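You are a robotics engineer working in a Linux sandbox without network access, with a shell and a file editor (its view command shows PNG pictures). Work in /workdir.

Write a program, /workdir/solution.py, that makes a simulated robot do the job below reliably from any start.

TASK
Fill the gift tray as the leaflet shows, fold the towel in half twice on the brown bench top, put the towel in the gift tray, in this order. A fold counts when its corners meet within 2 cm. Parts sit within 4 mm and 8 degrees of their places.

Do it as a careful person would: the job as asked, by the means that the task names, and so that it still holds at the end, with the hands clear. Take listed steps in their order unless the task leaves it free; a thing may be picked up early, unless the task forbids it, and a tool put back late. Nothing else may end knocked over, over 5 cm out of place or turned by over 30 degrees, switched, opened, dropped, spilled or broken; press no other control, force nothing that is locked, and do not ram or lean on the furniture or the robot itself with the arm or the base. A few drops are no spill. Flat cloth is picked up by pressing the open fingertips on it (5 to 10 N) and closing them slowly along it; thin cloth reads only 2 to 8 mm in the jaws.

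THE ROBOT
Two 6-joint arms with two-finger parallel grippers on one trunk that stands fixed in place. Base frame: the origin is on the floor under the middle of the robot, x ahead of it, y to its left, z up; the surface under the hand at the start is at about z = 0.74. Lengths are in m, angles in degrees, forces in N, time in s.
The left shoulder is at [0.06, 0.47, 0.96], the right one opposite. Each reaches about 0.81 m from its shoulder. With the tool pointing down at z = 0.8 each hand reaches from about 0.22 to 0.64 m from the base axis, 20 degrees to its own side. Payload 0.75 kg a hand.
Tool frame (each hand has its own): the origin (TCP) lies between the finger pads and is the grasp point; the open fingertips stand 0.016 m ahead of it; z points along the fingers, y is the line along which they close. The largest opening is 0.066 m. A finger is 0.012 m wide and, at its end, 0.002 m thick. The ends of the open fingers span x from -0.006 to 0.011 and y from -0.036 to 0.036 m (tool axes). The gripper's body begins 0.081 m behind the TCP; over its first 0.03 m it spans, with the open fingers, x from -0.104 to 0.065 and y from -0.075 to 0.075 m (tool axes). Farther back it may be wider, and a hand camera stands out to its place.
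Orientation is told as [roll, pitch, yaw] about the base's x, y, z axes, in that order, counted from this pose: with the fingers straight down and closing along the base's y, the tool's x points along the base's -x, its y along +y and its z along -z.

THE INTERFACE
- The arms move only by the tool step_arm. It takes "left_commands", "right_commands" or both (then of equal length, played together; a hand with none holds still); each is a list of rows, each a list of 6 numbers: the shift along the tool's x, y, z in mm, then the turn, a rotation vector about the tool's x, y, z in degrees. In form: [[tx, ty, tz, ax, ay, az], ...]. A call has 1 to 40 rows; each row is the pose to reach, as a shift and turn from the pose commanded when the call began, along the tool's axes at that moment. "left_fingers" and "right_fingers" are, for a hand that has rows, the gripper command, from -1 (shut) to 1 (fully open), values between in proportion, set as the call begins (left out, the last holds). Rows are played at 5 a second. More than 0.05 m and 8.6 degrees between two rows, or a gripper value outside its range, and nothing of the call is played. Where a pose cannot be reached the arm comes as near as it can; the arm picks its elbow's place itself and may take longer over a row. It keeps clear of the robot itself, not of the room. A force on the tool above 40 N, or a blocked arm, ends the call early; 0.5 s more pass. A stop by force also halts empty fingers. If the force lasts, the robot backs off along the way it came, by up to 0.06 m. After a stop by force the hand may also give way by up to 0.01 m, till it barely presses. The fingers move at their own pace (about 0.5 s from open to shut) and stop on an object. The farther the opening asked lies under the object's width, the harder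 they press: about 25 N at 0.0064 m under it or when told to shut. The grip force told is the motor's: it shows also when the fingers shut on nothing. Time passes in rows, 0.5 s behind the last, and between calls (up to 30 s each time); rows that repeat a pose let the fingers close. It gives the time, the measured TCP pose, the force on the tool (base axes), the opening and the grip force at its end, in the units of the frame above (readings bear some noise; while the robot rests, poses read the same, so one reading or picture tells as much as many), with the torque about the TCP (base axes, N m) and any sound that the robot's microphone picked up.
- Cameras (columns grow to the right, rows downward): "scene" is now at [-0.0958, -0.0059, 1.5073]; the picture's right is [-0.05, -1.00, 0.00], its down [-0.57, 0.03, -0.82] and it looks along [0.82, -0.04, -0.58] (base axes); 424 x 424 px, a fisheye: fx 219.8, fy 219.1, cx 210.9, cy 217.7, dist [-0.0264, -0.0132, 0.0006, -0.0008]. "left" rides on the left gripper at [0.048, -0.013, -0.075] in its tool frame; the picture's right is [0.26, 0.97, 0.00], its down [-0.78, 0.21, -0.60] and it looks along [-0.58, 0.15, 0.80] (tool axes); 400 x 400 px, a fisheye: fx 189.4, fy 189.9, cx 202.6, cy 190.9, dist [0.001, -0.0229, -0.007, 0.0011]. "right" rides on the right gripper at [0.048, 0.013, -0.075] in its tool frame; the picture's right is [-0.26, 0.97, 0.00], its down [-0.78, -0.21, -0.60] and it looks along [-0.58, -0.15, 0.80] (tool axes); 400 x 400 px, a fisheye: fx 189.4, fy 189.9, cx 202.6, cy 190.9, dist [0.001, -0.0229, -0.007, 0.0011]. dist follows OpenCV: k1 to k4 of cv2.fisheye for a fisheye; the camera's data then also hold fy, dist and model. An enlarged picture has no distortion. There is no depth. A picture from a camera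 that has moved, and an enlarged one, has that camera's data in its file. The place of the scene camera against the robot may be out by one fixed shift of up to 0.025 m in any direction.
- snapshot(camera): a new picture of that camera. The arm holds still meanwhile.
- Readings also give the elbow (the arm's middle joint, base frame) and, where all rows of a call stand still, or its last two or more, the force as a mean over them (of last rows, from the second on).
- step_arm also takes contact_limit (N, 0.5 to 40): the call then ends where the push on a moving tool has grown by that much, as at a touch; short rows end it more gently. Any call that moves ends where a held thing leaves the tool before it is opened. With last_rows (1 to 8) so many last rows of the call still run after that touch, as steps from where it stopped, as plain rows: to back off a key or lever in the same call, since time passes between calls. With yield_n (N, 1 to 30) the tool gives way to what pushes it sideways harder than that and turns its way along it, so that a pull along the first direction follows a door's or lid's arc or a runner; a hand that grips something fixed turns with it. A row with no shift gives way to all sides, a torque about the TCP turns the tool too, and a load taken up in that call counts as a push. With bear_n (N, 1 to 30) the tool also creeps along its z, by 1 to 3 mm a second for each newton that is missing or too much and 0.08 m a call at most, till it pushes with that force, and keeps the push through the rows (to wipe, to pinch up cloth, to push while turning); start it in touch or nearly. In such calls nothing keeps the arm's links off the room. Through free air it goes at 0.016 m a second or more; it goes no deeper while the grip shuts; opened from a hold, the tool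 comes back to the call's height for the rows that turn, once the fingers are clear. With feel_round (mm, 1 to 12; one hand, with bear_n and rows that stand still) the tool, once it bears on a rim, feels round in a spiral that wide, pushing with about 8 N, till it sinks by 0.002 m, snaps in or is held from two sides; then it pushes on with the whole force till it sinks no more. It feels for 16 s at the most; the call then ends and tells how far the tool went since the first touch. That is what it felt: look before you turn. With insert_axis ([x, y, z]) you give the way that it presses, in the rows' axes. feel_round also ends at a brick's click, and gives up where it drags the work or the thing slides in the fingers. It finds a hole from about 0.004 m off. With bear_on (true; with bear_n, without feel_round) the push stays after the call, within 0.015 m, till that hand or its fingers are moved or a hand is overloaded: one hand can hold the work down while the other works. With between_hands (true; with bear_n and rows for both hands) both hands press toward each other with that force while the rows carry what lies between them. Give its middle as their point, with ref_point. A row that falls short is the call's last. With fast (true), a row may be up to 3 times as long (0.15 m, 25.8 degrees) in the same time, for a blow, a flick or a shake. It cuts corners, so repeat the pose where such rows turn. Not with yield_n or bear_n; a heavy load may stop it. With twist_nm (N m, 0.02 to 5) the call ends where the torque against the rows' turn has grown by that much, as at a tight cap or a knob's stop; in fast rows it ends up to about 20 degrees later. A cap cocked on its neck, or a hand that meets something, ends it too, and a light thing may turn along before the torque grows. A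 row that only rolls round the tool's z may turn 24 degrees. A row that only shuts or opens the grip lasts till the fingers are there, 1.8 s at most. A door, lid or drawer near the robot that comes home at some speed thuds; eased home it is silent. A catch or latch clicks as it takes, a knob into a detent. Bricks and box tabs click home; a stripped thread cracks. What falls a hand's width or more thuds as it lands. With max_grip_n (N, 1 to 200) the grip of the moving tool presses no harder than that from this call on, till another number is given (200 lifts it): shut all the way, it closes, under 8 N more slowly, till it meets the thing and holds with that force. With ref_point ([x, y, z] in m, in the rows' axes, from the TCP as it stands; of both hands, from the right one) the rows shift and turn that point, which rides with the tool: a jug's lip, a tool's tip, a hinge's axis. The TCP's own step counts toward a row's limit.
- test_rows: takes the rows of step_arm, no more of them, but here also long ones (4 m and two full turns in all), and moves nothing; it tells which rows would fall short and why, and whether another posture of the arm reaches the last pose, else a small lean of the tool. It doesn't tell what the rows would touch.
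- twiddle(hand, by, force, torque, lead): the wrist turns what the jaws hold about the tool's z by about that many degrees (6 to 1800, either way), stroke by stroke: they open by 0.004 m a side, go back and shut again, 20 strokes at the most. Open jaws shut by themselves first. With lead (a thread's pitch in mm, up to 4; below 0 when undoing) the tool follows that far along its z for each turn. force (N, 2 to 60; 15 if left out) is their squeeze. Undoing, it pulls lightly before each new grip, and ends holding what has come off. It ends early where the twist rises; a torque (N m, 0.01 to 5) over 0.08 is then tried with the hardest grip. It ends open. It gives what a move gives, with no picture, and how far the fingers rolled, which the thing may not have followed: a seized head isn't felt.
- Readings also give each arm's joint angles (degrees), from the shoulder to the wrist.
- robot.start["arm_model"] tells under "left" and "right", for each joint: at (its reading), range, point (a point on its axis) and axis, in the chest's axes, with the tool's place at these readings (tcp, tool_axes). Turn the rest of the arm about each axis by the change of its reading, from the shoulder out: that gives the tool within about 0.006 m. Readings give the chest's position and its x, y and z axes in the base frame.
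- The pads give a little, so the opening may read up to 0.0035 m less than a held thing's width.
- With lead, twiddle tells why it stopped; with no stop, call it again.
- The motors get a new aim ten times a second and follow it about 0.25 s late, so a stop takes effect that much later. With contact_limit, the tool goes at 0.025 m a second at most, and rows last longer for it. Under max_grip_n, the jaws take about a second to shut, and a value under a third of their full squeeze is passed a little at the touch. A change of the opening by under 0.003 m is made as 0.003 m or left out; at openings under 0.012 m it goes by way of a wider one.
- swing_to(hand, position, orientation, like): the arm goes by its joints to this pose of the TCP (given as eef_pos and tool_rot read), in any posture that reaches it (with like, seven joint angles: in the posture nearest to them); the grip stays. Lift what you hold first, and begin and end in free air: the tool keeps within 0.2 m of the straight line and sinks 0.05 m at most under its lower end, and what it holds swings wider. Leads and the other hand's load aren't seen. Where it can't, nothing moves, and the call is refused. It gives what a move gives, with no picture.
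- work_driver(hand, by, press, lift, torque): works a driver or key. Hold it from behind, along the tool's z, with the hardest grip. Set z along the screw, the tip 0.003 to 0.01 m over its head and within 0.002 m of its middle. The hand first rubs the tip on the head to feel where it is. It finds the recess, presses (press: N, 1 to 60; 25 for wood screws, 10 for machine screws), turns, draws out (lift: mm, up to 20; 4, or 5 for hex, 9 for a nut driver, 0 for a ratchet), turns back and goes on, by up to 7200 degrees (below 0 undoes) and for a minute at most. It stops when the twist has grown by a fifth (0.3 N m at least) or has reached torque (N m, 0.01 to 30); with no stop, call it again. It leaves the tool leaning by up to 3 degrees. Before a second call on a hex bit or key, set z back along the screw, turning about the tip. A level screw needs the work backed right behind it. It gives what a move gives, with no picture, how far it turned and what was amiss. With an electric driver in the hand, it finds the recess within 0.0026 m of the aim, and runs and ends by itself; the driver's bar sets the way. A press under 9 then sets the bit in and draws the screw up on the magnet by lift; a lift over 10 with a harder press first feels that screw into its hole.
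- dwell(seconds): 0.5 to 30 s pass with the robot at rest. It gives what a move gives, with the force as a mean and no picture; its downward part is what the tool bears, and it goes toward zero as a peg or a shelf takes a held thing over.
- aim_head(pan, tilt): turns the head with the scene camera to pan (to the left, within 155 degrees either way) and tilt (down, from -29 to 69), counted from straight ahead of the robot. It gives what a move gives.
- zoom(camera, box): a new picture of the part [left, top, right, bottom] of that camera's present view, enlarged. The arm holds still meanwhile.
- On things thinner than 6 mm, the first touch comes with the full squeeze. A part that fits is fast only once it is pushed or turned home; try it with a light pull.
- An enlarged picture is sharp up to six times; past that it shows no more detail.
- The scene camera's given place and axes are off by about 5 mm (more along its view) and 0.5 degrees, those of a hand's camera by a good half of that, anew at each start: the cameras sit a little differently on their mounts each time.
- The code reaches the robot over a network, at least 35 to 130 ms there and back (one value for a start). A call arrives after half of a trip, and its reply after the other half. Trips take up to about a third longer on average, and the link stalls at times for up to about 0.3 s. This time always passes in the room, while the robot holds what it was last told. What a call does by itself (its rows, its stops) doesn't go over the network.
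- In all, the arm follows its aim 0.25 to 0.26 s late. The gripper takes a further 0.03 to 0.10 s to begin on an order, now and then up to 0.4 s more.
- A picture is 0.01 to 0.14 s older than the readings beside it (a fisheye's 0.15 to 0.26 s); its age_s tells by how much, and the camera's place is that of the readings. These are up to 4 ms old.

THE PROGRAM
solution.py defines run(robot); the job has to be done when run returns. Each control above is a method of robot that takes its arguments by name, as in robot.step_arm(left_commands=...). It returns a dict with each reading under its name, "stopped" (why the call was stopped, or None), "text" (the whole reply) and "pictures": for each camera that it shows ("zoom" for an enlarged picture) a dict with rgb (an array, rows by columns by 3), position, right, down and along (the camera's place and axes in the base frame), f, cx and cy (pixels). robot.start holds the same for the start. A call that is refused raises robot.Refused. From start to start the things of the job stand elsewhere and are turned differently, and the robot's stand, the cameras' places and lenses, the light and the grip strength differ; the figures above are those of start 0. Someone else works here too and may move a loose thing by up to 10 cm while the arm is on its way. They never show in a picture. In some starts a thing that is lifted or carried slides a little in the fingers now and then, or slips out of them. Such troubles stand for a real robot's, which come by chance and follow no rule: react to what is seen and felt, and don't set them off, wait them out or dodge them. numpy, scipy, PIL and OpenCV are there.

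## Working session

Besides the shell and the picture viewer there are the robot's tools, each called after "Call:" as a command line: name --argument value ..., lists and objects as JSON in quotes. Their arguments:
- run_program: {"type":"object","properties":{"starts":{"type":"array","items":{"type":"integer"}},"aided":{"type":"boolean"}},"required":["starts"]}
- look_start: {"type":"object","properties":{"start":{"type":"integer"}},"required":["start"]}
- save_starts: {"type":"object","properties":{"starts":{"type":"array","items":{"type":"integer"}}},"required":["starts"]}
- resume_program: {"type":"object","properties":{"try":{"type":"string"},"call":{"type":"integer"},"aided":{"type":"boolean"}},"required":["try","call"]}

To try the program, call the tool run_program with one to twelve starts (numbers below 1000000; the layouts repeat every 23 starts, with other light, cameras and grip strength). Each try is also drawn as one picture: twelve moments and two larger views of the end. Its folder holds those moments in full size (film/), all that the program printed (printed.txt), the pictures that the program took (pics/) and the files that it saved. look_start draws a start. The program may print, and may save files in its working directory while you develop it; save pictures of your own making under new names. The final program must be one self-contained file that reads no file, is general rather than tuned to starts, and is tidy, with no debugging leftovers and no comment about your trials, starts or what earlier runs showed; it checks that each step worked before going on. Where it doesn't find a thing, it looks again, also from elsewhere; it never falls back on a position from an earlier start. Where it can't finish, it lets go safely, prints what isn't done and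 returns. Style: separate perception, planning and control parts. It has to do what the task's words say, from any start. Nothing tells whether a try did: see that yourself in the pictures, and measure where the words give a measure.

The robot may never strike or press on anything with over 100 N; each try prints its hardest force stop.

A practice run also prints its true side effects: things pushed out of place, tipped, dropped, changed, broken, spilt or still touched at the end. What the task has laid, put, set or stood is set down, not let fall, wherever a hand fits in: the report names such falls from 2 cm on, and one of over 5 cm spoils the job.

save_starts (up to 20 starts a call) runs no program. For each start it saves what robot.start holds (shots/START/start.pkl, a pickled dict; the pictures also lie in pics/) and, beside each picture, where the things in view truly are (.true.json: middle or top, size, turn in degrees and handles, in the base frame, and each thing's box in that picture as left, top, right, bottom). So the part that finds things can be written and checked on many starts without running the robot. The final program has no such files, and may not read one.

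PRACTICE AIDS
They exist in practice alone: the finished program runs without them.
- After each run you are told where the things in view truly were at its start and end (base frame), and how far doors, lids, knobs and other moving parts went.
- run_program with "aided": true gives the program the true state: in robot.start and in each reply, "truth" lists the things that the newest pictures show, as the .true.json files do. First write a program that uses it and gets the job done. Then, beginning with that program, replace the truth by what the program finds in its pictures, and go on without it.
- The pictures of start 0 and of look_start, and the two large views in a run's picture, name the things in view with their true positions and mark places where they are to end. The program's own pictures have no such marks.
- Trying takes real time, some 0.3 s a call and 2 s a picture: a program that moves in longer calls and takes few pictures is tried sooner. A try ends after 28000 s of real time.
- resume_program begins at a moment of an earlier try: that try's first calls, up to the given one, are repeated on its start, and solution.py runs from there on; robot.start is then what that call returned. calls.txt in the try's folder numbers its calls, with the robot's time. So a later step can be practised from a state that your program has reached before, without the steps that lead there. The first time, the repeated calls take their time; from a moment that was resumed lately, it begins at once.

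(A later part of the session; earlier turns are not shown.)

```bash
cd /workdir && ls src exp tools && wc -l src/*.py && cat build.sh && cat src/00_head.py src/10_geometry.py src/20_models.py
```

```text
exp:
b1.py
e1.py
e2.py
lib.py
p.py
s1.py
s2.py
s3.py
slib.py
t1.py
t10.py
t11.py
t12.py
t2.py
t3.py
t4.py
t5.py
t6.py
t7.py
t8.py
t9.py
tlib.py
u1.py
u2.py
u3.py
u4.py
v1.py
v2.py
w1.py
w2.py

src:
00_head.py
10_geometry.py
20_models.py
30_perception.py
35_calibration.py
37_cloth.py
50_planning.py
55_cloth_plans.py
60_control.py
62_cloth_hands.py
65_looking.py
70_filling.py
75_folding.py
90_run.py
98_resume.py
99_dev.py

tools:
armerr.py
armfit.py
bundle.py
dev.py
ed.py
inhand.py
lag.py
lagfit.py
lay.py
layouts.pkl
logs.py
mkres.py
mont.py
ol.py
plans.py
q.py
refit.py
seq.py
servo.py
sheet.py
    13 src/00_head.py
   127 src/10_geometry.py
   391 src/20_models.py
   364 src/30_perception.py
    72 src/35_calibration.py
   156 src/37_cloth.py
   296 src/50_planning.py
   254 src/55_cloth_plans.py
   169 src/60_control.py
    93 src/62_cloth_hands.py
   166 src/65_looking.py
   272 src/70_filling.py
   157 src/75_folding.py
     8 src/90_run.py
     4 src/98_resume.py
   129 src/99_dev.py
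  2671 total
cd /workdir && cat src/*.py "$@" > solution.py && python3 -c "import solution" && wc -l solution.py
"""Fills the gift tray, folds the towel in half twice on the bench and lays it in the tray."""

import copy
import dataclasses
import functools
import itertools
from dataclasses import dataclass

import cv2
import numpy as np
from scipy.ndimage import gaussian_filter1d, maximum_filter1d
from scipy.optimize import least_squares
from scipy.spatial.transform import Rotation


# ======================================================================================
# Geometry
# ======================================================================================

BENCH_Z = 0.74
UP = np.array([0.0, 0.0, 1.0])
TOOL_DOWN = np.diag([-1.0, 1.0, -1.0])


def unit(vectors):
    vectors = np.asarray(vectors, float)
    return vectors / np.maximum(np.linalg.norm(vectors, axis=-1, keepdims=True), 1e-12)


def ramp(value, low, high):
    """0 at `low`, 1 at `high`, linear between; `high` may be the smaller."""
    return np.clip((value - low) / (high - low), 0.0, 1.0)


def wrap(angle, period=2 * np.pi):
    return (angle + period / 2) % period - period / 2


def bearing(vector):
    return float(np.arctan2(vector[1], vector[0]))


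def heading(angle):
    return np.array([np.cos(angle), np.sin(angle), 0.0])


def rotation(vector):
    return cv2.Rodrigues(np.asarray(vector, float))[0]


def rotation_vector(matrix):
    return Rotation.from_matrix(matrix).as_rotvec()


def about_x(angle):
    c, s = np.cos(angle), np.sin(angle)
    return np.array([[1.0, 0.0, 0.0], [0.0, c, -s], [0.0, s, c]])


def about_y(angle):
    c, s = np.cos(angle), np.sin(angle)
    return np.array([[c, 0.0, s], [0.0, 1.0, 0.0], [-s, 0.0, c]])


def about_z(angle):
    c, s = np.cos(angle), np.sin(angle)
    return np.array([[c, -s, 0.0], [s, c, 0.0], [0.0, 0.0, 1.0]])


def frame(position=(0.0, 0.0, 0.0), axes=None):
    pose = np.eye(4)
    pose[:3, 3] = position
    if axes is not None:
        pose[:3, :3] = axes
    return pose


def inverse(pose):
    return frame(-pose[:3, :3].T @ pose[:3, 3], pose[:3, :3].T)


def apply(pose, points):
    return np.asarray(points) @ pose[:3, :3].T + pose[:3, 3]


def shifted(pose, shift):
    return frame(pose[:3, 3] + shift, pose[:3, :3])


def nudged(pose, change):
    """The pose shifted by change[:3] and turned about its origin by change[3:]."""
    return frame(pose[:3, 3] + change[:3], rotation(change[3:]) @ pose[:3, :3])


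def difference(goal, pose):
    """The change that nudges `pose` into `goal`."""
    return np.r_[goal[:3, 3] - pose[:3, 3], rotation_vector(goal[:3, :3] @ pose[:3, :3].T)]


def yaw_of(pose):
    return bearing(pose[:3, 0])


def levelled(pose):
    """The pose set upright on the bench."""
    return frame([pose[0, 3], pose[1, 3], BENCH_Z], about_z(yaw_of(pose)))


def tool_axes(yaw, tilt=0.0, spin=0.0):
    """Fingers down, spun about themselves, then leaning by `tilt` toward the bearing `yaw`."""
    return about_z(yaw) @ about_y(-tilt) @ about_z(spin) @ TOOL_DOWN


def box_corners(low, high):
    return np.array(list(itertools.product(*zip(low, high))), float)


def between(start, end, count):
    """`count` points spread evenly between two points, without the ends."""
    start, end = np.asarray(start, float), np.asarray(end, float)
    return start + ((np.arange(count) + 0.5) / count)[:, None] * (end - start)


def circle(count):
    angles = np.linspace(0.0, 2 * np.pi, count, endpoint=False)
    return np.c_[np.cos(angles), np.sin(angles), np.zeros(count)]


def slab_distance(excess):
    """Signed distance from a solid, given how far a point exceeds each of its bounds."""
    return np.linalg.norm(np.maximum(excess, 0.0), axis=-1) + np.minimum(excess.max(-1), 0.0)


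def cross2(a, b):
    return a[..., 0] * b[..., 1] - a[..., 1] * b[..., 0]


def inside_convex(polygon, points):
    turns = cross2(np.roll(polygon, -1, axis=0) - polygon, points[:, None] - polygon)
    return np.all(turns >= 0, axis=1) | np.all(turns <= 0, axis=1)


# ======================================================================================
# Models: the robot and the things of the job
# ======================================================================================

HANDS = ("left", "right")
SIDE = {"left": 1.0, "right": -1.0}
FULL_OPENING = 0.066


class Chain:
    """Kinematics of one arm: waist, shoulder, elbow and a spherical wrist (radians)."""

    UPPER, FORE, HAND = 0.3059, 0.3, 0.1997
    UPPER_RISE = np.arctan2(0.3, 0.06)
    MOUNT = np.array([[0.0, 0.0, 1.0], [0.0, 1.0, 0.0], [-1.0, 0.0, 0.0]])
    LIMITS = np.radians([[-170, 170], [-100, 67], [22, 160], [-120, 120], [10, 122], [-168, 168]])

    def __init__(self, hand):
        self.sign = -SIDE[hand]
        self.shoulder = np.array([0.06, 0.47 * SIDE[hand], 0.96])

    def links(self, q):
        """Elbow, wrist and tool pose at these joint angles."""
        waist = about_z(self.sign * q[0])
        elbow = self.shoulder + self.UPPER * (waist @ about_y(q[1] - self.UPPER_RISE))[:, 0]
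        axes = waist @ about_y(q[1] + q[2] - np.pi / 2)
        wrist = elbow + self.FORE * axes[:, 0]
        axes = axes @ about_x(self.sign * q[3]) @ about_y(q[4]) @ about_x(self.sign * q[5])
        return elbow, wrist, frame(wrist + self.HAND * axes[:, 0], axes @ self.MOUNT)

    def forward(self, q):
        return self.links(q)[2]

    def backward(self, pose):
        """Joint angles for a tool pose; the arm stretches toward one that is too far."""
        wrist = pose[:3, 3] - self.HAND * pose[:3, 2] - self.shoulder
        span = min(np.linalg.norm(wrist), self.UPPER + self.FORE - 1e-6)
        azimuth, rise = bearing(wrist), np.arctan2(wrist[2], np.hypot(wrist[0], wrist[1]))
        excess = self.UPPER ** 2 - self.FORE ** 2
        upper = rise + np.arccos(min(1.0, (span ** 2 + excess) / (2 * self.UPPER * span)))
        fore = rise - np.arccos(min(1.0, (span ** 2 - excess) / (2 * self.FORE * span)))
        turn = (about_z(azimuth) @ about_y(-fore)).T @ pose[:3, :3] @ self.MOUNT.T
        return np.array([self.sign * azimuth, self.UPPER_RISE - upper,
                         np.pi / 2 - self.UPPER_RISE + upper - fore,
                         self.sign * np.arctan2(turn[1, 0], -turn[2, 0]),
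                         np.arccos(np.clip(turn[0, 0], -1.0, 1.0)),
                         self.sign * np.arctan2(turn[0, 1], turn[0, 2])])

    def margin(self, q):
        """How far the joints stay from their limits; below 0 the posture is out of reach."""
        return float(min((q - self.LIMITS[:, 0]).min(), (self.LIMITS[:, 1] - q).min()))

    def limited(self, q):
        return np.clip(q, self.LIMITS[:, 0] + 0.05, self.LIMITS[:, 1] - 0.05)


CHAINS = {hand: Chain(hand) for hand in HANDS}

# One finger as (tool x, distance outward from the jaw's face, tool z) in mm: blade and root.
FINGER = [np.array(piece) / 1000 for piece in (
    [(10, 0, 16), (-4, 0, 18), (10, 3, 16), (-4, 3, 18), (-27, 5, -55), (-27, 12, -55),
     (20, 4, -42), (22, 27, -42), (0, 28, -55)],
    [(26, 5, -44), (28, 31, -42), (26, 5, -60), (28, 33, -60), (-27, 5, -55), (-27, 30, -55),
     (-14, 3, -74), (-14, 34, -74), (14, 3, -74), (14, 34, -74)])]


# The gripper's rail, its bracket and its camera.
BODY = [box_corners([-0.040, -0.077, -0.125], [0.040, 0.077, -0.078]),
        box_corners([-0.106, -0.030, -0.160], [-0.040, 0.030, -0.081]),
        box_corners([0.035, -0.030, -0.110], [0.065, 0.030, -0.070])]
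WRIST_RADIUS = 0.045


def finger_pieces(opening):
    """Convex pieces of both fingers in the tool frame."""
    return [(piece + [0.0, opening / 2, 0.0]) * [1.0, side, 1.0]
            for side in (-1.0, 1.0) for piece in FINGER]


def scattered(piece, spacing):
    """Points about `spacing` apart that fill a convex piece, its corners among them."""
    points = np.vstack([piece, *(between(a, b, 1 + int(np.linalg.norm(a - b) / spacing))
                                 for a, b in itertools.combinations(piece, 2))])
    return points[np.unique(np.round(points / spacing), axis=0, return_index=True)[1]]


@functools.cache
def gripper_points(opening):
    """Points on the gripper in the tool frame."""
    return np.vstack([*(scattered(piece, 0.007) for piece in finger_pieces(opening)),
                      *(scattered(piece, 0.013) for piece in BODY)])


def arm_pieces(hand, joints, opening):
    """Convex pieces that together cover an arm, in the base frame."""
    chain = CHAINS[hand]
    elbow, wrist, tool = chain.links(joints)
    knob = WRIST_RADIUS * np.vstack([np.eye(3), -np.eye(3)])
    spine = [chain.shoulder - 0.2 * UP, chain.shoulder, elbow, wrist, apply(tool, [0.0, 0.0, -0.13])]
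    return [apply(tool, piece) for piece in finger_pieces(opening) + BODY] + [
        np.vstack([a + knob, b + knob]) for a, b in itertools.pairwise(spine)]


@dataclass
class Edges:
    """Points on a model's edges, each with its direction and the side that it bounds."""
    points: np.ndarray
    along: np.ndarray
    inward: np.ndarray
    kind: np.ndarray

    def subset(self, keep):
        return Edges(self.points[keep], self.along[keep], self.inward[keep], self.kind[keep])


class Part:
    """A part of the gift set. Its frame lies in the middle of its foot, z along its height."""

    OUTLINE, CREASE = range(2)

    def __init__(self, name, colour, pocket, grips, *, profile=None, size=None):
        self.name, self.colour, self.pocket, self.grips = name, colour, pocket, grips
        self.round = profile is not None
        if self.round:
            self.profile = [np.array(piece) / 1000 for piece in profile]
            self.pieces = [np.vstack([radius * circle(40) + z * UP for z, radius in piece])
                           for piece in self.profile]
        else:
            self.pieces = [box_corners([-size[0] / 2, -size[1] / 2, 0.0],
                                       [size[0] / 2, size[1] / 2, size[2]])]
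        self.cloud = np.vstack(self.pieces)
        self.half = self.cloud[:, :2].max(0)
        self.height = self.cloud[:, 2].max()
        self.radius = np.linalg.norm(self.cloud[:, :2], axis=1).max()
        self.middle = UP * self.height / 2
        self.bounds = box_corners(self.cloud.min(0), self.cloud.max(0))

    def edges(self, eye, spacing=0.002):
        """The outline as seen from `eye` (in the part's frame)."""
        view = unit(self.middle - eye)
        across = unit(np.cross(view, UP if abs(view[2]) < 0.9 else [1.0, 0.0, 0.0]))
        plane = np.array([across, np.cross(view, across)])

        def flat(points):
            depth = np.maximum((points - eye) @ view, 1e-3)
            return ((points - eye) @ plane.T / depth[:, None]).astype(np.float32)

        hulls = [piece[cv2.convexHull(flat(piece), returnPoints=False)[:, 0]]
                 for piece in self.pieces]
        found = []
        for hull in hulls:
            sides = np.roll(hull, -1, axis=0) - hull
            ends = np.cumsum(np.linalg.norm(sides, axis=1))
            marks = np.arange(spacing / 2, ends[-1], spacing)
            index = np.searchsorted(ends, marks)
            along = unit(sides[index])
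            points = hull[index] + sides[index] - along * (ends[index] - marks)[:, None]
            inward = unit(np.cross(along, points - eye))
            inward *= np.sign(np.sum(inward * (hull.mean(0) - points), axis=1))[:, None]
            keep = np.ones(len(points), bool)
            for other in hulls:
                if other is not hull:
                    keep &= ~inside_convex(flat(other), flat(points - 0.001 * inward))
            found.append((points[keep], along[keep], inward[keep],
                          np.full(keep.sum(), self.OUTLINE)))
        return Edges(*map(np.concatenate, zip(*found)))

    def patches(self, eye):
        """Points that should show a colour (weight above 0) or not (below 0)."""
        edges = self.edges(eye, 0.005)
        depth = 0.4 * self.half.min()
        points = np.vstack([edges.points + edges.inward * step * depth for step in (0.7, 1.8, -1)])
        return [(self.colour, points, np.repeat([0.6, 0.6, -0.8], len(edges.points)))]

    def contrast(self, view, lines, kind, trust=0.0):
        """How much each step along the search lines (outside to inside) looks like the edge.

        With `trust`, edges count a little even where the colour is not the part's.
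        """
        light = sample(view.light, lines)
        change = np.gradient(light, axis=1) / (0.15 + light.mean(1, keepdims=True))
        own = sample(view.colour(self.colour), lines)
        inner, outer = (running_mean(own, offset) for offset in (5, -5))
        outer *= kind[:, None] == self.OUTLINE
        return np.linalg.norm(change, axis=2) * np.maximum(inner, trust) * (1.0 - 0.8 * outer)

    def distance(self, points):
        """Distance of points (in the part's frame) from its surface, below 0 inside."""
        if self.round:
            radial = np.hypot(points[..., 0], points[..., 1])
            return np.min([slab_distance(np.stack(
                [radial - np.interp(points[..., 2], *piece.T), piece[0, 0] - points[..., 2],
                 points[..., 2] - piece[-1, 0]], -1)) for piece in self.profile], axis=0)
        return slab_distance(np.abs(points - self.middle) - [*self.half, self.height / 2])


# In the leaflet's order, each with its pocket's place along the tray's row and the heights at
# which it can be gripped. Profiles are (z, radius) in mm.
PARTS = (
    Part("shampoo bar box", "green", -0.0654, (0.056, 0.065), size=(0.054, 0.025, 0.070)),
    Part("hair mask jar", "white", -0.1217, (0.049,),
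         profile=[[(0, 23.5), (2, 25), (48, 25), (50, 23.5)]]),
    Part("hair tie box", "purple", 0.0290, (0.064, 0.075), size=(0.042, 0.020, 0.080)),
    Part("hair oil bottle", "orange", -0.0177, (0.055, 0.086),
         profile=[[(0, 14.5), (2, 16), (62, 16), (71, 9)], [(71, 10.5), (90, 10.5), (91, 9.5)]]),
    Part("hair mist bottle", "black", 0.0748, (0.072, 0.092),
         profile=[[(0, 11), (2, 12), (70, 12), (97, 11.5), (98, 10.5)]]),
    Part("conditioner bottle", "pink", 0.1267, (0.077, 0.111),
         profile=[[(0, 18.5), (2, 20), (86, 20), (96, 11)], [(96, 13), (117, 13), (118, 12)]]),
)


class NearPart:
    """A part seen from close by: it mirrors what is round it, and a box shows its creases."""

    def __init__(self, part):
        self.part, self.patches = part, part.patches
        self.contrast = functools.partial(part.contrast, trust=0.4)

    def edges(self, eye):
        part = self.part
        found = [dataclasses.astuple(part.edges(eye))]
        for axis, end in itertools.product((0, 1, 2), (-1, 1)) if not part.round else ():
            size, offset = np.r_[part.half, part.height / 2], eye - part.middle
            first, second = np.roll(np.eye(3), -axis, axis=0)[1:]
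            for side in (-1, 1):
                if min(end * offset @ first - size @ first, side * offset @ second - size @ second) > 0.008:
                    middle = part.middle + (end * first + side * second) * size
                    way = np.eye(3)[axis]
                    points = between(middle - way * size, middle + way * size, int(size[axis] / 0.0015))
                    found.append((points, *(np.broadcast_to(v, points.shape) for v in (way, -end * first)),
                                  np.full(len(points), part.CREASE)))
        return Edges(*map(np.concatenate, zip(*found)))


class UpperPart:
    """What stands out of the tray of a part in its pocket."""

    def __init__(self, part):
        self.part, self.contrast = part, functools.partial(part.contrast, trust=0.4)

    def edges(self, eye):
        edges = self.part.edges(eye)
        return edges.subset(edges.points[:, 2] > 0.038)


class Leaflet(Part):
    """The leaflet's front sheet, which leans back on the far side of the bench."""

    LEAN = np.radians(20.0)

    def __init__(self):
        super().__init__("leaflet", "paper", None, (), size=(0.002, 0.42, 0.295))

    def edges(self, eye, spacing=0.01):
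        return super().edges(eye, spacing)

    def patches(self, eye):
        edges = self.edges(eye, 0.025)
        points = np.vstack([edges.points + edges.inward * step for step in (0.01, 0.04, -0.02)])
        return [(self.colour, points, np.repeat([1.0, 0.6, -0.6], len(edges.points)))]

    def distance(self, points):
        return super().distance(np.concatenate([np.minimum(points[..., :1], 0.0),
                                                points[..., 1:]], -1))


LEAFLET = Leaflet()


class Tray:
    """The gift tray. Its frame lies in the middle of its foot; the row of pockets is at -x."""

    HALF = np.array([0.125, 0.160])
    INNER = HALF - 0.004
    HEIGHT, FLOOR = 0.040, 0.004
    ROW_X, ROW_FRONT, ROW_TOP, POCKET_TOP = -0.088, -0.055, 0.0262, 0.0282
    PLAY = 0.0026
    BAY = np.array([(ROW_FRONT + INNER[0]) / 2, 0.0, FLOOR])
    TOP, FOOT, SHELL, RIM = range(4)

    def __init__(self):
        self.pieces = [box_corners([*-self.HALF, 0.0], [*self.HALF, self.HEIGHT])]
        self.middle, self.bounds = UP * self.HEIGHT / 2, self.pieces[0]
        self._lines = []
        for part in PARTS:
            self._add_pocket(part)
        self._add_row()
        self._add_walls()
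        *fields, self._faces = map(np.concatenate, zip(*self._lines))
        self._edges = Edges(*fields)

    def seat(self, part):
        """The pose of a part in its pocket."""
        return frame([self.ROW_X, part.pocket, self.FLOOR])

    def _add(self, points, along, inward, kind, face=UP):
        self._lines.append((points, *(np.broadcast_to(v, points.shape) for v in (along, inward)),
                            np.full(len(points), kind), np.broadcast_to(face, points.shape)))

    def _add_line(self, start, end, spacing, inward, kind, face=UP):
        way = np.subtract(end, start)
        self._add(between(start, end, int(np.linalg.norm(way) / spacing)), unit(way),
                  inward, kind, face)

    def _add_pocket(self, part):
        centre = np.array([self.ROW_X, part.pocket, self.POCKET_TOP])
        if part.round:
            out = circle(40)
            self._add(centre + (part.radius + self.PLAY) * out, np.cross(UP, out), out, self.TOP)
            return
        for axis, sign in itertools.product((0, 1), (-1, 1)):
            out, way = sign * np.eye(3)[axis], np.eye(3)[1 - axis] * part.half[1 - axis]
            middle = centre + out * (part.half[axis] + self.PLAY)
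            self._add_line(middle - way, middle + way, 0.003, out, self.TOP)

    def _add_row(self):
        x, y, _ = np.eye(3)
        back, end = -self.INNER[0], self.INNER[1]
        for low, high, raised in ((-152, -92, False), (-84, -47, True), (-39, 2, False),
                                  (10, 48, True), (56, 152, False)):
            z = self.POCKET_TOP if raised else self.ROW_TOP
            for at, inward, face in ((self.ROW_FRONT, -x, UP), (back, x, x)):
                self._add_line((at, low / 1000, z), (at, high / 1000, z), 0.004,
                               inward, self.TOP, face)
        for sign in (-1, 1):
            self._add_line((back + 0.003, sign * end, self.ROW_TOP),
                           (self.ROW_FRONT - 0.003, sign * end, self.ROW_TOP), 0.005,
                           -sign * y, self.TOP, -sign * y)

    def _add_walls(self):
        for axis, sign in itertools.product((0, 1), (-1, 1)):
            out, way = sign * np.eye(3)[axis], np.eye(3)[1 - axis] * (self.INNER[1 - axis] - 0.002)
            outer, inner, top = out * self.HALF[axis], out * self.INNER[axis], UP * self.HEIGHT
            for middle, inward, kind, face in ((outer + top, -out, self.SHELL, -out),
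                                               (outer, UP, self.FOOT, out),
                                               (inner + top, out, self.RIM, -out)):
                self._add_line(middle - way, middle + way, 0.006, inward, kind, face)

    def _over_walls(self, points, eye):
        """Which points the walls leave in sight of `eye`."""
        sight = eye - points
        rise = (self.HEIGHT - points[:, 2]) / np.maximum(sight[:, 2], 1e-6)
        crossing = np.abs(points + sight * rise[:, None])[:, :2]
        within = np.all(np.abs(points[:, :2]) < self.HALF - 0.001, axis=1)
        return ~within | np.all(crossing < self.INNER + 0.0005, axis=1) | (rise < 1e-6)

    def edges(self, eye):
        facing = np.sum(unit(eye - self._edges.points) * self._faces, axis=1) > 0.08
        return self._edges.subset(facing & self._over_walls(self._edges.points, eye))

    def patches(self, eye):
        def grid(xs, ys, z):
            points = np.array(list(itertools.product(xs, ys, [z])))
            return points[self._over_walls(points, eye)]

        span = np.linspace(-0.148, 0.148, 16)
        row = grid([-0.114, -0.088, -0.062], span, self.ROW_TOP)
        bay = grid(np.linspace(-0.025, 0.11, 5), span[::2], self.HEIGHT / 2)
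        shell = self.edges(eye)
        shell = shell.subset(np.isin(shell.kind, (self.SHELL, self.FOOT)))
        shell = shell.subset(slice(None, None, 3))
        inside, outside = (shell.points + step * shell.inward for step in (0.005, -0.012))
        return [("yellow", np.vstack([row, bay]), np.repeat([2.0, -1.0], [len(row), len(bay)])),
                ("red", np.vstack([bay, inside, outside]),
                 np.repeat([1.0, 1.0, -1.5], [len(bay), len(inside), len(outside)]))]

    def contrast(self, view, lines, kind):
        r, g, b = np.moveaxis(sample(view.light, lines), 2, 0)
        kind = kind[:, None]
        signal = np.select([kind == self.TOP, kind == self.SHELL], [g, 0.4 * r - 1.6 * g], 0.5 * r)
        signal = signal / (0.3 + np.mean(0.3 * r + g, axis=1, keepdims=True))
        signal = np.where(kind == self.FOOT, 2 * r / (r + 3 * g + 0.02), signal)
        own = np.where(kind == self.TOP, sample(view.colour("cream"), lines),
                       sample(view.colour("red"), lines))
        return 2 * np.gradient(signal, axis=1) * ramp(running_mean(own, 3), 0.1, 0.5)

    def distance(self, points):
        """Distance of points (in the tray's frame) from its walls, floor and row of pockets."""
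        flat = np.abs(points[..., :2])
        outside = slab_distance(np.concatenate([flat - self.HALF,
                                                points[..., 2:] - self.HEIGHT], -1))
        walls = np.maximum(outside, (self.INNER - flat).min(-1))
        row = slab_distance(np.stack([points[..., 0] - self.ROW_FRONT,
                                      points[..., 2] - self.POCKET_TOP], -1))
        return np.minimum(walls, np.maximum(outside, np.minimum(row, points[..., 2] - self.FLOOR)))


TRAY = Tray()
```

```bash
cd /workdir && cat src/37_cloth.py src/55_cloth_plans.py
```

```text
# ======================================================================================
# Perception: the towel
# ======================================================================================

TOWEL_WIDTH, TOWEL_LENGTH = 0.252, 0.495


@dataclass
class Line:
    """A straight stretch of an outline, with the cloth on its left."""
    point: np.ndarray
    way: np.ndarray

    @property
    def inward(self):
        return np.cross(UP, self.way)

    def crossing(self, other):
        return self.point + self.way * cross2(other.point - self.point, other.way) / cross2(self.way, other.way)


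def fit_line(points, way):
    """The line through most of the points that runs roughly along `way`."""
    weights = np.ones(len(points))
    for softness in (0.006, 0.003, 0.002, 0.002):
        line = Line(weights @ points / weights.sum(), way)
        along, across = (points - line.point) @ way, (points - line.point) @ line.inward
        slope = (weights * along) @ across / ((weights * along) @ along + 1e-9)
        way = unit(way + slope * line.inward)
        weights = 1.0 / (1.0 + ((across - slope * along) / softness) ** 2)
    return Line(line.point, way)


@dataclass
class Corner:
    """A corner of an outline, with the bearings along which the outline comes and goes."""
    point: np.ndarray
    coming: float
    going: float
    index: int

    @property
    def inward(self):
        return self.going + np.pi / 2 - wrap(self.going - self.coming) / 2

    @property
    def skew(self):
        return abs(wrap(self.going - self.coming - np.pi / 2))


@dataclass
class Hem:
    """A short edge of the towel from corner to corner, with the cloth on its left."""
    start: np.ndarray
    end: np.ndarray

    @property
    def middle(self):
        return (self.start + self.end) / 2

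    @property
    def length(self):
        return float(np.linalg.norm(self.end - self.start))

    @property
    def facing(self):
        """The bearing from the edge into the cloth."""
        return wrap(bearing(self.end - self.start) + np.pi / 2)

    @property
    def site(self):
        return frame(self.middle, about_z(self.facing))


class Outline:
    """The outline, counter-clockwise, of the towel's largest patch or of that `near` a point.

    It is taken to lie `height` over the bench, and is `sure` where nothing hides its outside.
    """

    CELL, STEP = 0.0015, 0.002
    LOW, HIGH = np.array([0.10, -0.55]), np.array([0.95, 0.85])

    def __init__(self, view, height=0.004, near=None):
        xs, ys = (np.arange(low, high, self.CELL) for low, high in zip(self.LOW, self.HIGH))
        grid = np.stack(np.broadcast_arrays(xs, ys[:, None], BENCH_Z + height), -1).astype(np.float32)
        at = view.project(grid)
        seen = np.uint8(sample(view.open, at) > 0.99)
        cloth = np.uint8(sample(view.colour("blue"), at) > 0.3) * seen
        cloth = cv2.morphologyEx(cv2.morphologyEx(cloth, cv2.MORPH_OPEN, disc(1)), cv2.MORPH_CLOSE, disc(2))
        contours = cv2.findContours(cloth, cv2.RETR_EXTERNAL, cv2.CHAIN_APPROX_NONE)[0]
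        contour = max((each for each in contours if cv2.contourArea(each) * self.CELL ** 2 > 0.0006),
                      key=cv2.contourArea if near is None else lambda each: cv2.pointPolygonTest(
                          each, ((near[:2] - self.LOW) / self.CELL).tolist(), True),
                      default=np.zeros((1, 1, 2), np.int32))
        self.area = cv2.contourArea(contour) * self.CELL ** 2
        cells = contour[::-1 if cv2.contourArea(contour, True) < 0 else 1, 0].astype(float)
        cells = gaussian_filter1d(cells, 1.5, axis=0, mode="wrap")
        marks = np.r_[0.0, np.cumsum(np.linalg.norm(np.roll(cells, -1, axis=0) - cells, axis=1))]
        steps = np.arange(0.0, marks[-1] + 1e-9, self.STEP / self.CELL)
        cells = np.array([np.interp(steps, marks, np.r_[column, column[0]]) for column in cells.T]).T
        self.points = np.c_[self.LOW + cells * self.CELL, np.full(len(cells), BENCH_Z)]
        self.sure = sample(cv2.erode(seen, disc(3)), cells[None])[0] > 0

    def side(self, start, end, reach=0.015):
        """The line of the outline that runs near the way between two points, or None."""
        guess = Line((start + end) / 2, unit((end - start) * [1.0, 1.0, 0.0]))
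        ways = unit(np.roll(self.points, -3, axis=0) - np.roll(self.points, 3, axis=0))
        offsets = self.points - guess.point
        near = (self.sure & (np.abs(offsets @ guess.way) < np.linalg.norm(end - start) / 2)
                & (np.abs(offsets @ guess.inward) < reach) & (ways @ guess.way > 0.85))
        return fit_line(self.points[near], guess.way) if near.sum() >= 6 else None

    def corners(self, leg=0.03):
        """The corners that are about square."""
        count, span = len(self.points), int(leg / self.STEP)
        coming = self.points - np.roll(self.points, span, axis=0)
        going = np.roll(coming, -span, axis=0)
        turns = np.arctan2(cross2(coming, going), np.sum(coming * going, axis=1))
        peaks = (turns > 0.8) & (turns == maximum_filter1d(turns, 2 * span + 1, mode="wrap"))
        corners = []
        for index in np.flatnonzero(peaks):
            legs = [(index + sign * np.arange(3, span + 4)) % count for sign in (-1, 1)]
            if all(self.sure[each[:span * 2 // 3]].all() for each in legs):
                first, second = (fit_line(self.points[each[self.sure[each]]], unit(way[index]))
                                 for each, way in zip(legs, (coming, going)))
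                corners.append(Corner(first.crossing(second), bearing(first.way),
                                      bearing(second.way), index))
        return [corner for corner in corners if corner.skew < 0.6
                and np.linalg.norm(corner.point - self.points[corner.index]) < 0.015]

    def hems(self):
        """The stretches between two corners that may be a short edge, the likeliest first."""
        found = []
        for first, second in itertools.permutations(self.corners(), 2):
            hem = Hem(first.point, second.point)
            stretch = np.roll(self.points, -first.index, axis=0)[
                :(second.index - first.index) % len(self.points)]
            bulge = np.abs((stretch - hem.start) @ heading(hem.facing)).max()
            if 0.19 < hem.length < 0.28 and bulge < 0.022:
                found.append((abs(hem.length - TOWEL_WIDTH) + bulge
                              + 0.03 * (first.skew + second.skew), hem))
        return [hem for _, hem in sorted(found, key=lambda each: each[0])]

    def quadrangle(self):
        """The corners of a towel that lies as a rectangle, the near edge's first; or None."""
        box = cv2.boxPoints(cv2.minAreaRect(np.float32(self.points[:, :2])))
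        box = np.c_[box, np.full(4, BENCH_Z)]
        box = np.roll(box, -np.argmin(box[:, 0] + np.roll(box[:, 0], -1)), axis=0)
        sides = [self.side(a + 0.1 * (b - a), b + 0.1 * (a - b), 0.03)
                 for a, b in zip(box, np.roll(box, -1, axis=0))]
        if any(side is None for side in sides):
            return None
        return np.array([sides[index - 1].crossing(side) for index, side in enumerate(sides)])


# ======================================================================================
# Planning: holding and carrying cloth
# ======================================================================================

FINGERTIPS = np.array([[0.010, 0.0, 0.016], [-0.004, 0.0, 0.018]])
HAND_BODY = np.vstack([scattered(piece, 0.022) for piece in BODY + finger_pieces(0.04)[1::2]])


@dataclass
class Hold:
    """Where the fingertips are, and the bearing of the ridge of cloth between them.

    The fingers `slant` toward the left of the ridge, which makes the left one the higher.
    To get within reach the tool may lean on top of that; if `strict`, only along the ridge.
    """
    point: np.ndarray
    ridge: float
    slant: float = 0.0
    strict: bool = False

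    def moved(self, shift):
        return dataclasses.replace(self, point=self.point + shift)

    def flipped(self, flip=True):
        """The same hold with the hand turned half round."""
        return dataclasses.replace(self, ridge=self.ridge + np.pi, slant=-self.slant) if flip else self


@dataclass
class Pinch:
    """A way to take a corner: one finger comes down `depth` inside it, the other outside."""
    depth: float
    opening: float
    thickness: float
    rise: float

    def hold(self, corner, inward, flip=False):
        return Hold(corner + (self.depth - self.opening / 2) * heading(inward) + self.rise / 2 * UP,
                    inward - np.pi / 2, np.arcsin(self.rise / self.opening), True).flipped(flip)


ONE_LAYER = Pinch(depth=0.034, opening=0.046, thickness=0.0, rise=0.0032)
TWO_LAYERS = Pinch(depth=0.040, opening=0.054, thickness=0.006, rise=0.0038)
FOUR_LAYERS = Pinch(depth=0.050, opening=0.066, thickness=0.008, rise=0.0135)


def tips_of(tool):
    """The point under the middle of the fingertips, level with their lowest end."""
    tips = apply(tool, FINGERTIPS)
    return np.r_[tips[:, :2].mean(0), tips[:, 2].min()]


def on_tips(point, axes):
    return frame(point - tips_of(frame(axes=axes)), axes)


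def body_gap(room, hand, joints):
    """The gap of an arm that holds cloth; the robot wants extra room over its own stand."""
    x, _, z = apply(room.calibration.tool(hand, joints), HAND_BODY).T
    return min(room.arm_gap(hand, joints, HAND_BODY), np.maximum(x - 0.185, z - 0.83).min())


def plan_hold(room, hand, hold):
    """The least strained tool pose for a hold, and its cost, which is inf if there is none."""
    radial = bearing(hold.point - CHAINS[hand].shoulder)
    height = hold.point[2] - BENCH_Z
    slanting = rotation(hold.slant * heading(hold.ridge))
    best = None, np.inf
    for swerve in [hold.ridge - radial] if hold.strict else np.radians([0, 30, -30, 60, -60, 90]):
        extra = 0.0 if hold.strict else 0.05 * swerve ** 2
        if best[1] < extra + 0.25:
            break
        options = []
        for lean in np.radians(np.arange(-45, 47 + 35 * ramp(height, 0.04, 0.11), 3.0)):
            pose = on_tips(hold.point, slanting @ tool_axes(radial + swerve, lean,
                                                            hold.ridge - radial - swerve))
            joints = room.calibration.joints(hand, pose)
            reach = CHAINS[hand].margin(joints)
            if reach > 0.03:
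                options.append((extra + 0.2 * lean ** 2 + 4 * max(0.0, 0.35 - reach) ** 2
                                + 30 * max(0.0, 0.1 - reach), pose, joints))
        for cost, pose, joints in sorted(options, key=lambda option: option[0]):
            if cost < best[1]:
                gap = body_gap(room, hand, joints)
                cost += 60 * max(0.0, 0.02 - gap) if gap > 0.005 else np.inf
                best = min(best, (pose, cost), key=lambda option: option[1])
    return best


def holds_cost(room, *keys):
    """The summed cost of keys, each of which gives a hold for one hand or both."""
    cost = 0.0
    for hand, hold in itertools.chain(*(key.items() for key in keys)):
        cost += plan_hold(room, hand, hold)[1] if cost < np.inf else 0.0
    return cost


def plan_sweep(room, tools, keys, step):
    """For each hand, rows of joint angles from its tool pose through its holds, or None.

    The hands pass their holds at the same moments. Between two holds a tool goes straight,
    unless that is out of reach; then the arm goes by its joints.
    """
    ways = {hand: [tools[hand], *(plan_hold(room, hand, key[hand])[0] for key in keys)]
            for hand in keys[0]}
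    if any(pose is None for way in ways.values() for pose in way):
        return None
    moves = np.array([[difference(b, a) for a, b in itertools.pairwise(way)] for way in ways.values()])
    marks = np.r_[0.0, np.cumsum((np.linalg.norm(moves[..., :3], axis=2) + 1e-6
                                  + 0.15 * np.linalg.norm(moves[..., 3:], axis=2)).max(0))]
    stations = np.interp(eased(int(marks[-1] / step) + 2) * marks[-1], marks, np.arange(len(marks)))
    paths = {hand: [] for hand in ways}
    for (hand, way), index in itertools.product(ways.items(), range(len(keys))):
        shares = stations[(stations > index) & (stations <= index + 1)] - index
        change = difference(way[index + 1], way[index])
        start, end = (room.calibration.joints(hand, pose) for pose in way[index:index + 2])
        rows = [room.calibration.joints(hand, nudged(way[index], share * change)) for share in shares]
        if (min(map(CHAINS[hand].margin, [end, *rows])) < 0.02
                or np.abs(np.diff([start, *rows, end], axis=0)).max() > 0.5):
            rows = [start + share * (end - start) for share in shares]
        paths[hand] += rows
    return paths


# ======================================================================================
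# Planning: the two folds and the way into the tray
# ======================================================================================

HEM_SPREAD, SQUARE_DEPTH = 0.110, 0.246

# The first fold, as (ahead, height) of the hands from where the lower short edge is laid:
# the towel hangs, half of it is laid down, and the other half is brought back over it.
HANGING = (-0.03, 0.515)
LAYING = ((0.0, 0.49), (0.06, 0.455), (0.16, 0.345), (0.26, 0.229))
RETURNING = ((0.16, 0.19), (0.095, 0.12), (0.05, 0.06), (0.026, 0.018))

# The second fold pushes the inner layer out, so the first lays that layer this much aside.
HEAD_START = 0.010

# The second fold, as (aside, height, turn, slant) from the square's near right corner.
RAISING = ((0.214, 0.05, -35, 0), (0.181, 0.085, -18, 0), (0.136, 0.10, 0, 0))
LOWERING = ((0.094, 0.08, 15, 10), (0.06, 0.055, 25, 20), (0.039, 0.03, 28, 25))
NEAR_NIP, FAR_NIP = np.radians(-33.0), np.radians(-135.0)

# The packet trails from a point near its loose corners, a little askew of its long sides.
# It is pulled in over the tray's end wall, as (short of the goal, height, slant).
GRIP_INSET, TRAILING = np.array([0.043, 0.044, 0.0]), np.radians(14.0)
CARRYING_HEIGHT = 0.39
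ENTERING = ((0.30, CARRYING_HEIGHT, -20), (0.30, 0.26, -35), (0.29, 0.225, -35), (0.25, 0.21, -35),
            (0.19, 0.185, -30), (0.12, 0.135, -20), (0.06, 0.085, -10), (-0.005, 0.05, 0),
            (0.0, 0.015, 5))


def hem_holds(site, ahead, height):
    """Both hands at the corners of a short edge, `ahead` of a site along its x."""
    return {hand: Hold(apply(site, [ahead, SIDE[hand] * HEM_SPREAD, height]),
                       yaw_of(site) - np.pi / 2 - SIDE[hand] * np.pi / 4) for hand in HANDS}


def side_holds(corner, aside, height, turn, slant):
    """Both hands on the square's left side, which is `aside` of its near right corner."""
    yaw, turn = yaw_of(corner), np.radians(turn)
    return {"right": Hold(apply(corner, [0.033, aside, height]), yaw - turn, np.radians(slant)),
            "left": Hold(apply(corner, [0.231, aside + 0.008, height]), yaw + turn)}


def trailing_hold(point, tail, flip, short, height, slant):
    """The hold on a packet that trails toward the bearing `tail`, `short` of a point."""
    return {"right": Hold(point + short * heading(tail) + height * UP, tail - np.pi / 2,
                          np.radians(slant)).flipped(flip)}


def scoop_line(corner):
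    """Where and toward which bearing the fingers get under a packet's near right corner."""
    tail = yaw_of(corner) + TRAILING
    return apply(corner, GRIP_INSET) - FOUR_LAYERS.depth * heading(tail), tail


def square_cost(room, site):
    """The cost of finishing both folds once the towel's lower edge lies at this site."""
    yaw, half = yaw_of(site), TOWEL_WIDTH / 2
    cloth = apply(site, list(itertools.product(np.linspace(0, 0.26, 9),
                                               np.linspace(-half - HEAD_START, half, 9), [0.01])))
    near, far = apply(site, [[0.0, half, 0.0], [SQUARE_DEPTH - 0.015, half + 0.015, 0.0]])
    corner = site @ frame([0.0, -half, 0.0])
    return (60 * max(0.0, 0.03 - room.thing_gap(cloth)) + 60 * max(0.0, room.bench_edge + 0.025 - near[0])
            + holds_cost(room, {"right": TWO_LAYERS.hold(near, yaw + NEAR_NIP, True),
                                "left": TWO_LAYERS.hold(far, yaw + FAR_NIP, True)},
                         side_holds(corner, *LOWERING[-1]), hem_holds(site, *RETURNING[-1]))
            + min(plan_hold(room, "right", FOUR_LAYERS.hold(*scoop_line(corner), flip))[1]
                  for flip in (False, True)))


def plan_site(room):
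    """Where the towel's lower edge is best laid, given that it may land a little off; or None."""
    best, least = None, np.inf
    for turn, y, x in itertools.product(np.radians([18, 26, 10]), (0.04, 0.06, 0.02), (0.0, 0.02)):
        x += max(0.30, room.bench_edge + 0.03) + np.sin(turn) * TOWEL_WIDTH / 2
        site = frame([x, y, BENCH_Z], about_z(turn))
        cost = holds_cost(room, hem_holds(site, LAYING[-1][0] - 0.03, LAYING[-1][1]))
        for error in (0.01, -0.01):
            if cost < least:
                cost += square_cost(room, nudged(site, [0.0, error, 0.0, 0.0, 0.0, -4 * error])) / 2
        if cost < least:
            best, least = site, cost
    return best


def plan_drag(room, hem, anchor):
    """The hold to which the left hand drags a hem's start, so that the right reaches its end.

    The flat end of the towel swings round so that its long edge points away from the `anchor`.
    """
    best, least = None, np.inf
    for x, y in itertools.product((0.235, 0.265, 0.295), np.arange(-0.08, 0.11, 0.03)):
        point = np.array([x, y, BENCH_Z])
        way = bearing(point - anchor) + np.pi / 2
        drag = Hold(point + 0.02 * UP, way - np.pi / 4)
        cost = plan_hold(room, "left", drag)[1] + 0.3 * np.linalg.norm(point - hem.start) + sum(
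            plan_hold(room, "right", ONE_LAYER.hold(point + 0.235 * heading(way + error),
                                                    way + error + 0.7 * np.pi))[1]
            for error in (-0.1, 0.1))
        if cost < least:
            best, least = drag, cost
    return best


@dataclass
class Entry:
    """A way into the tray: the grip ends at `goal`, and the packet trails toward `tail`."""
    goal: np.ndarray
    tail: float
    flip: bool

    def key(self, short, height, slant):
        return trailing_hold(self.goal, self.tail, self.flip, short, height, slant)


def plan_entry(room, corner):
    """The best way to take the packet with this near right corner into the tray, or None."""
    best, least = None, np.inf
    for flip, end in itertools.product((False, True), (-1, 1)):
        bay = levelled(room.poses[TRAY] @ frame(TRAY.BAY, about_z(end * np.pi / 2)))
        entry = Entry(apply(bay, GRIP_INSET - [0.128, 0.066, 0.0]), yaw_of(bay) + TRAILING, flip)
        hanging = entry.goal + ENTERING[0][0] * heading(entry.tail) + np.vstack(
            [0.05 * circle(8) + height * UP for height in (0.07, 0.15, 0.22)])
        cost = 100 * max(0.0, 0.02 - room.gap(hanging, [TRAY, *PARTS])) + holds_cost(
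            room, {"right": FOUR_LAYERS.hold(*scoop_line(corner), flip)},
            *(entry.key(*key) for key in ENTERING))
        if cost < least:
            best, least = entry, cost
    return best
```

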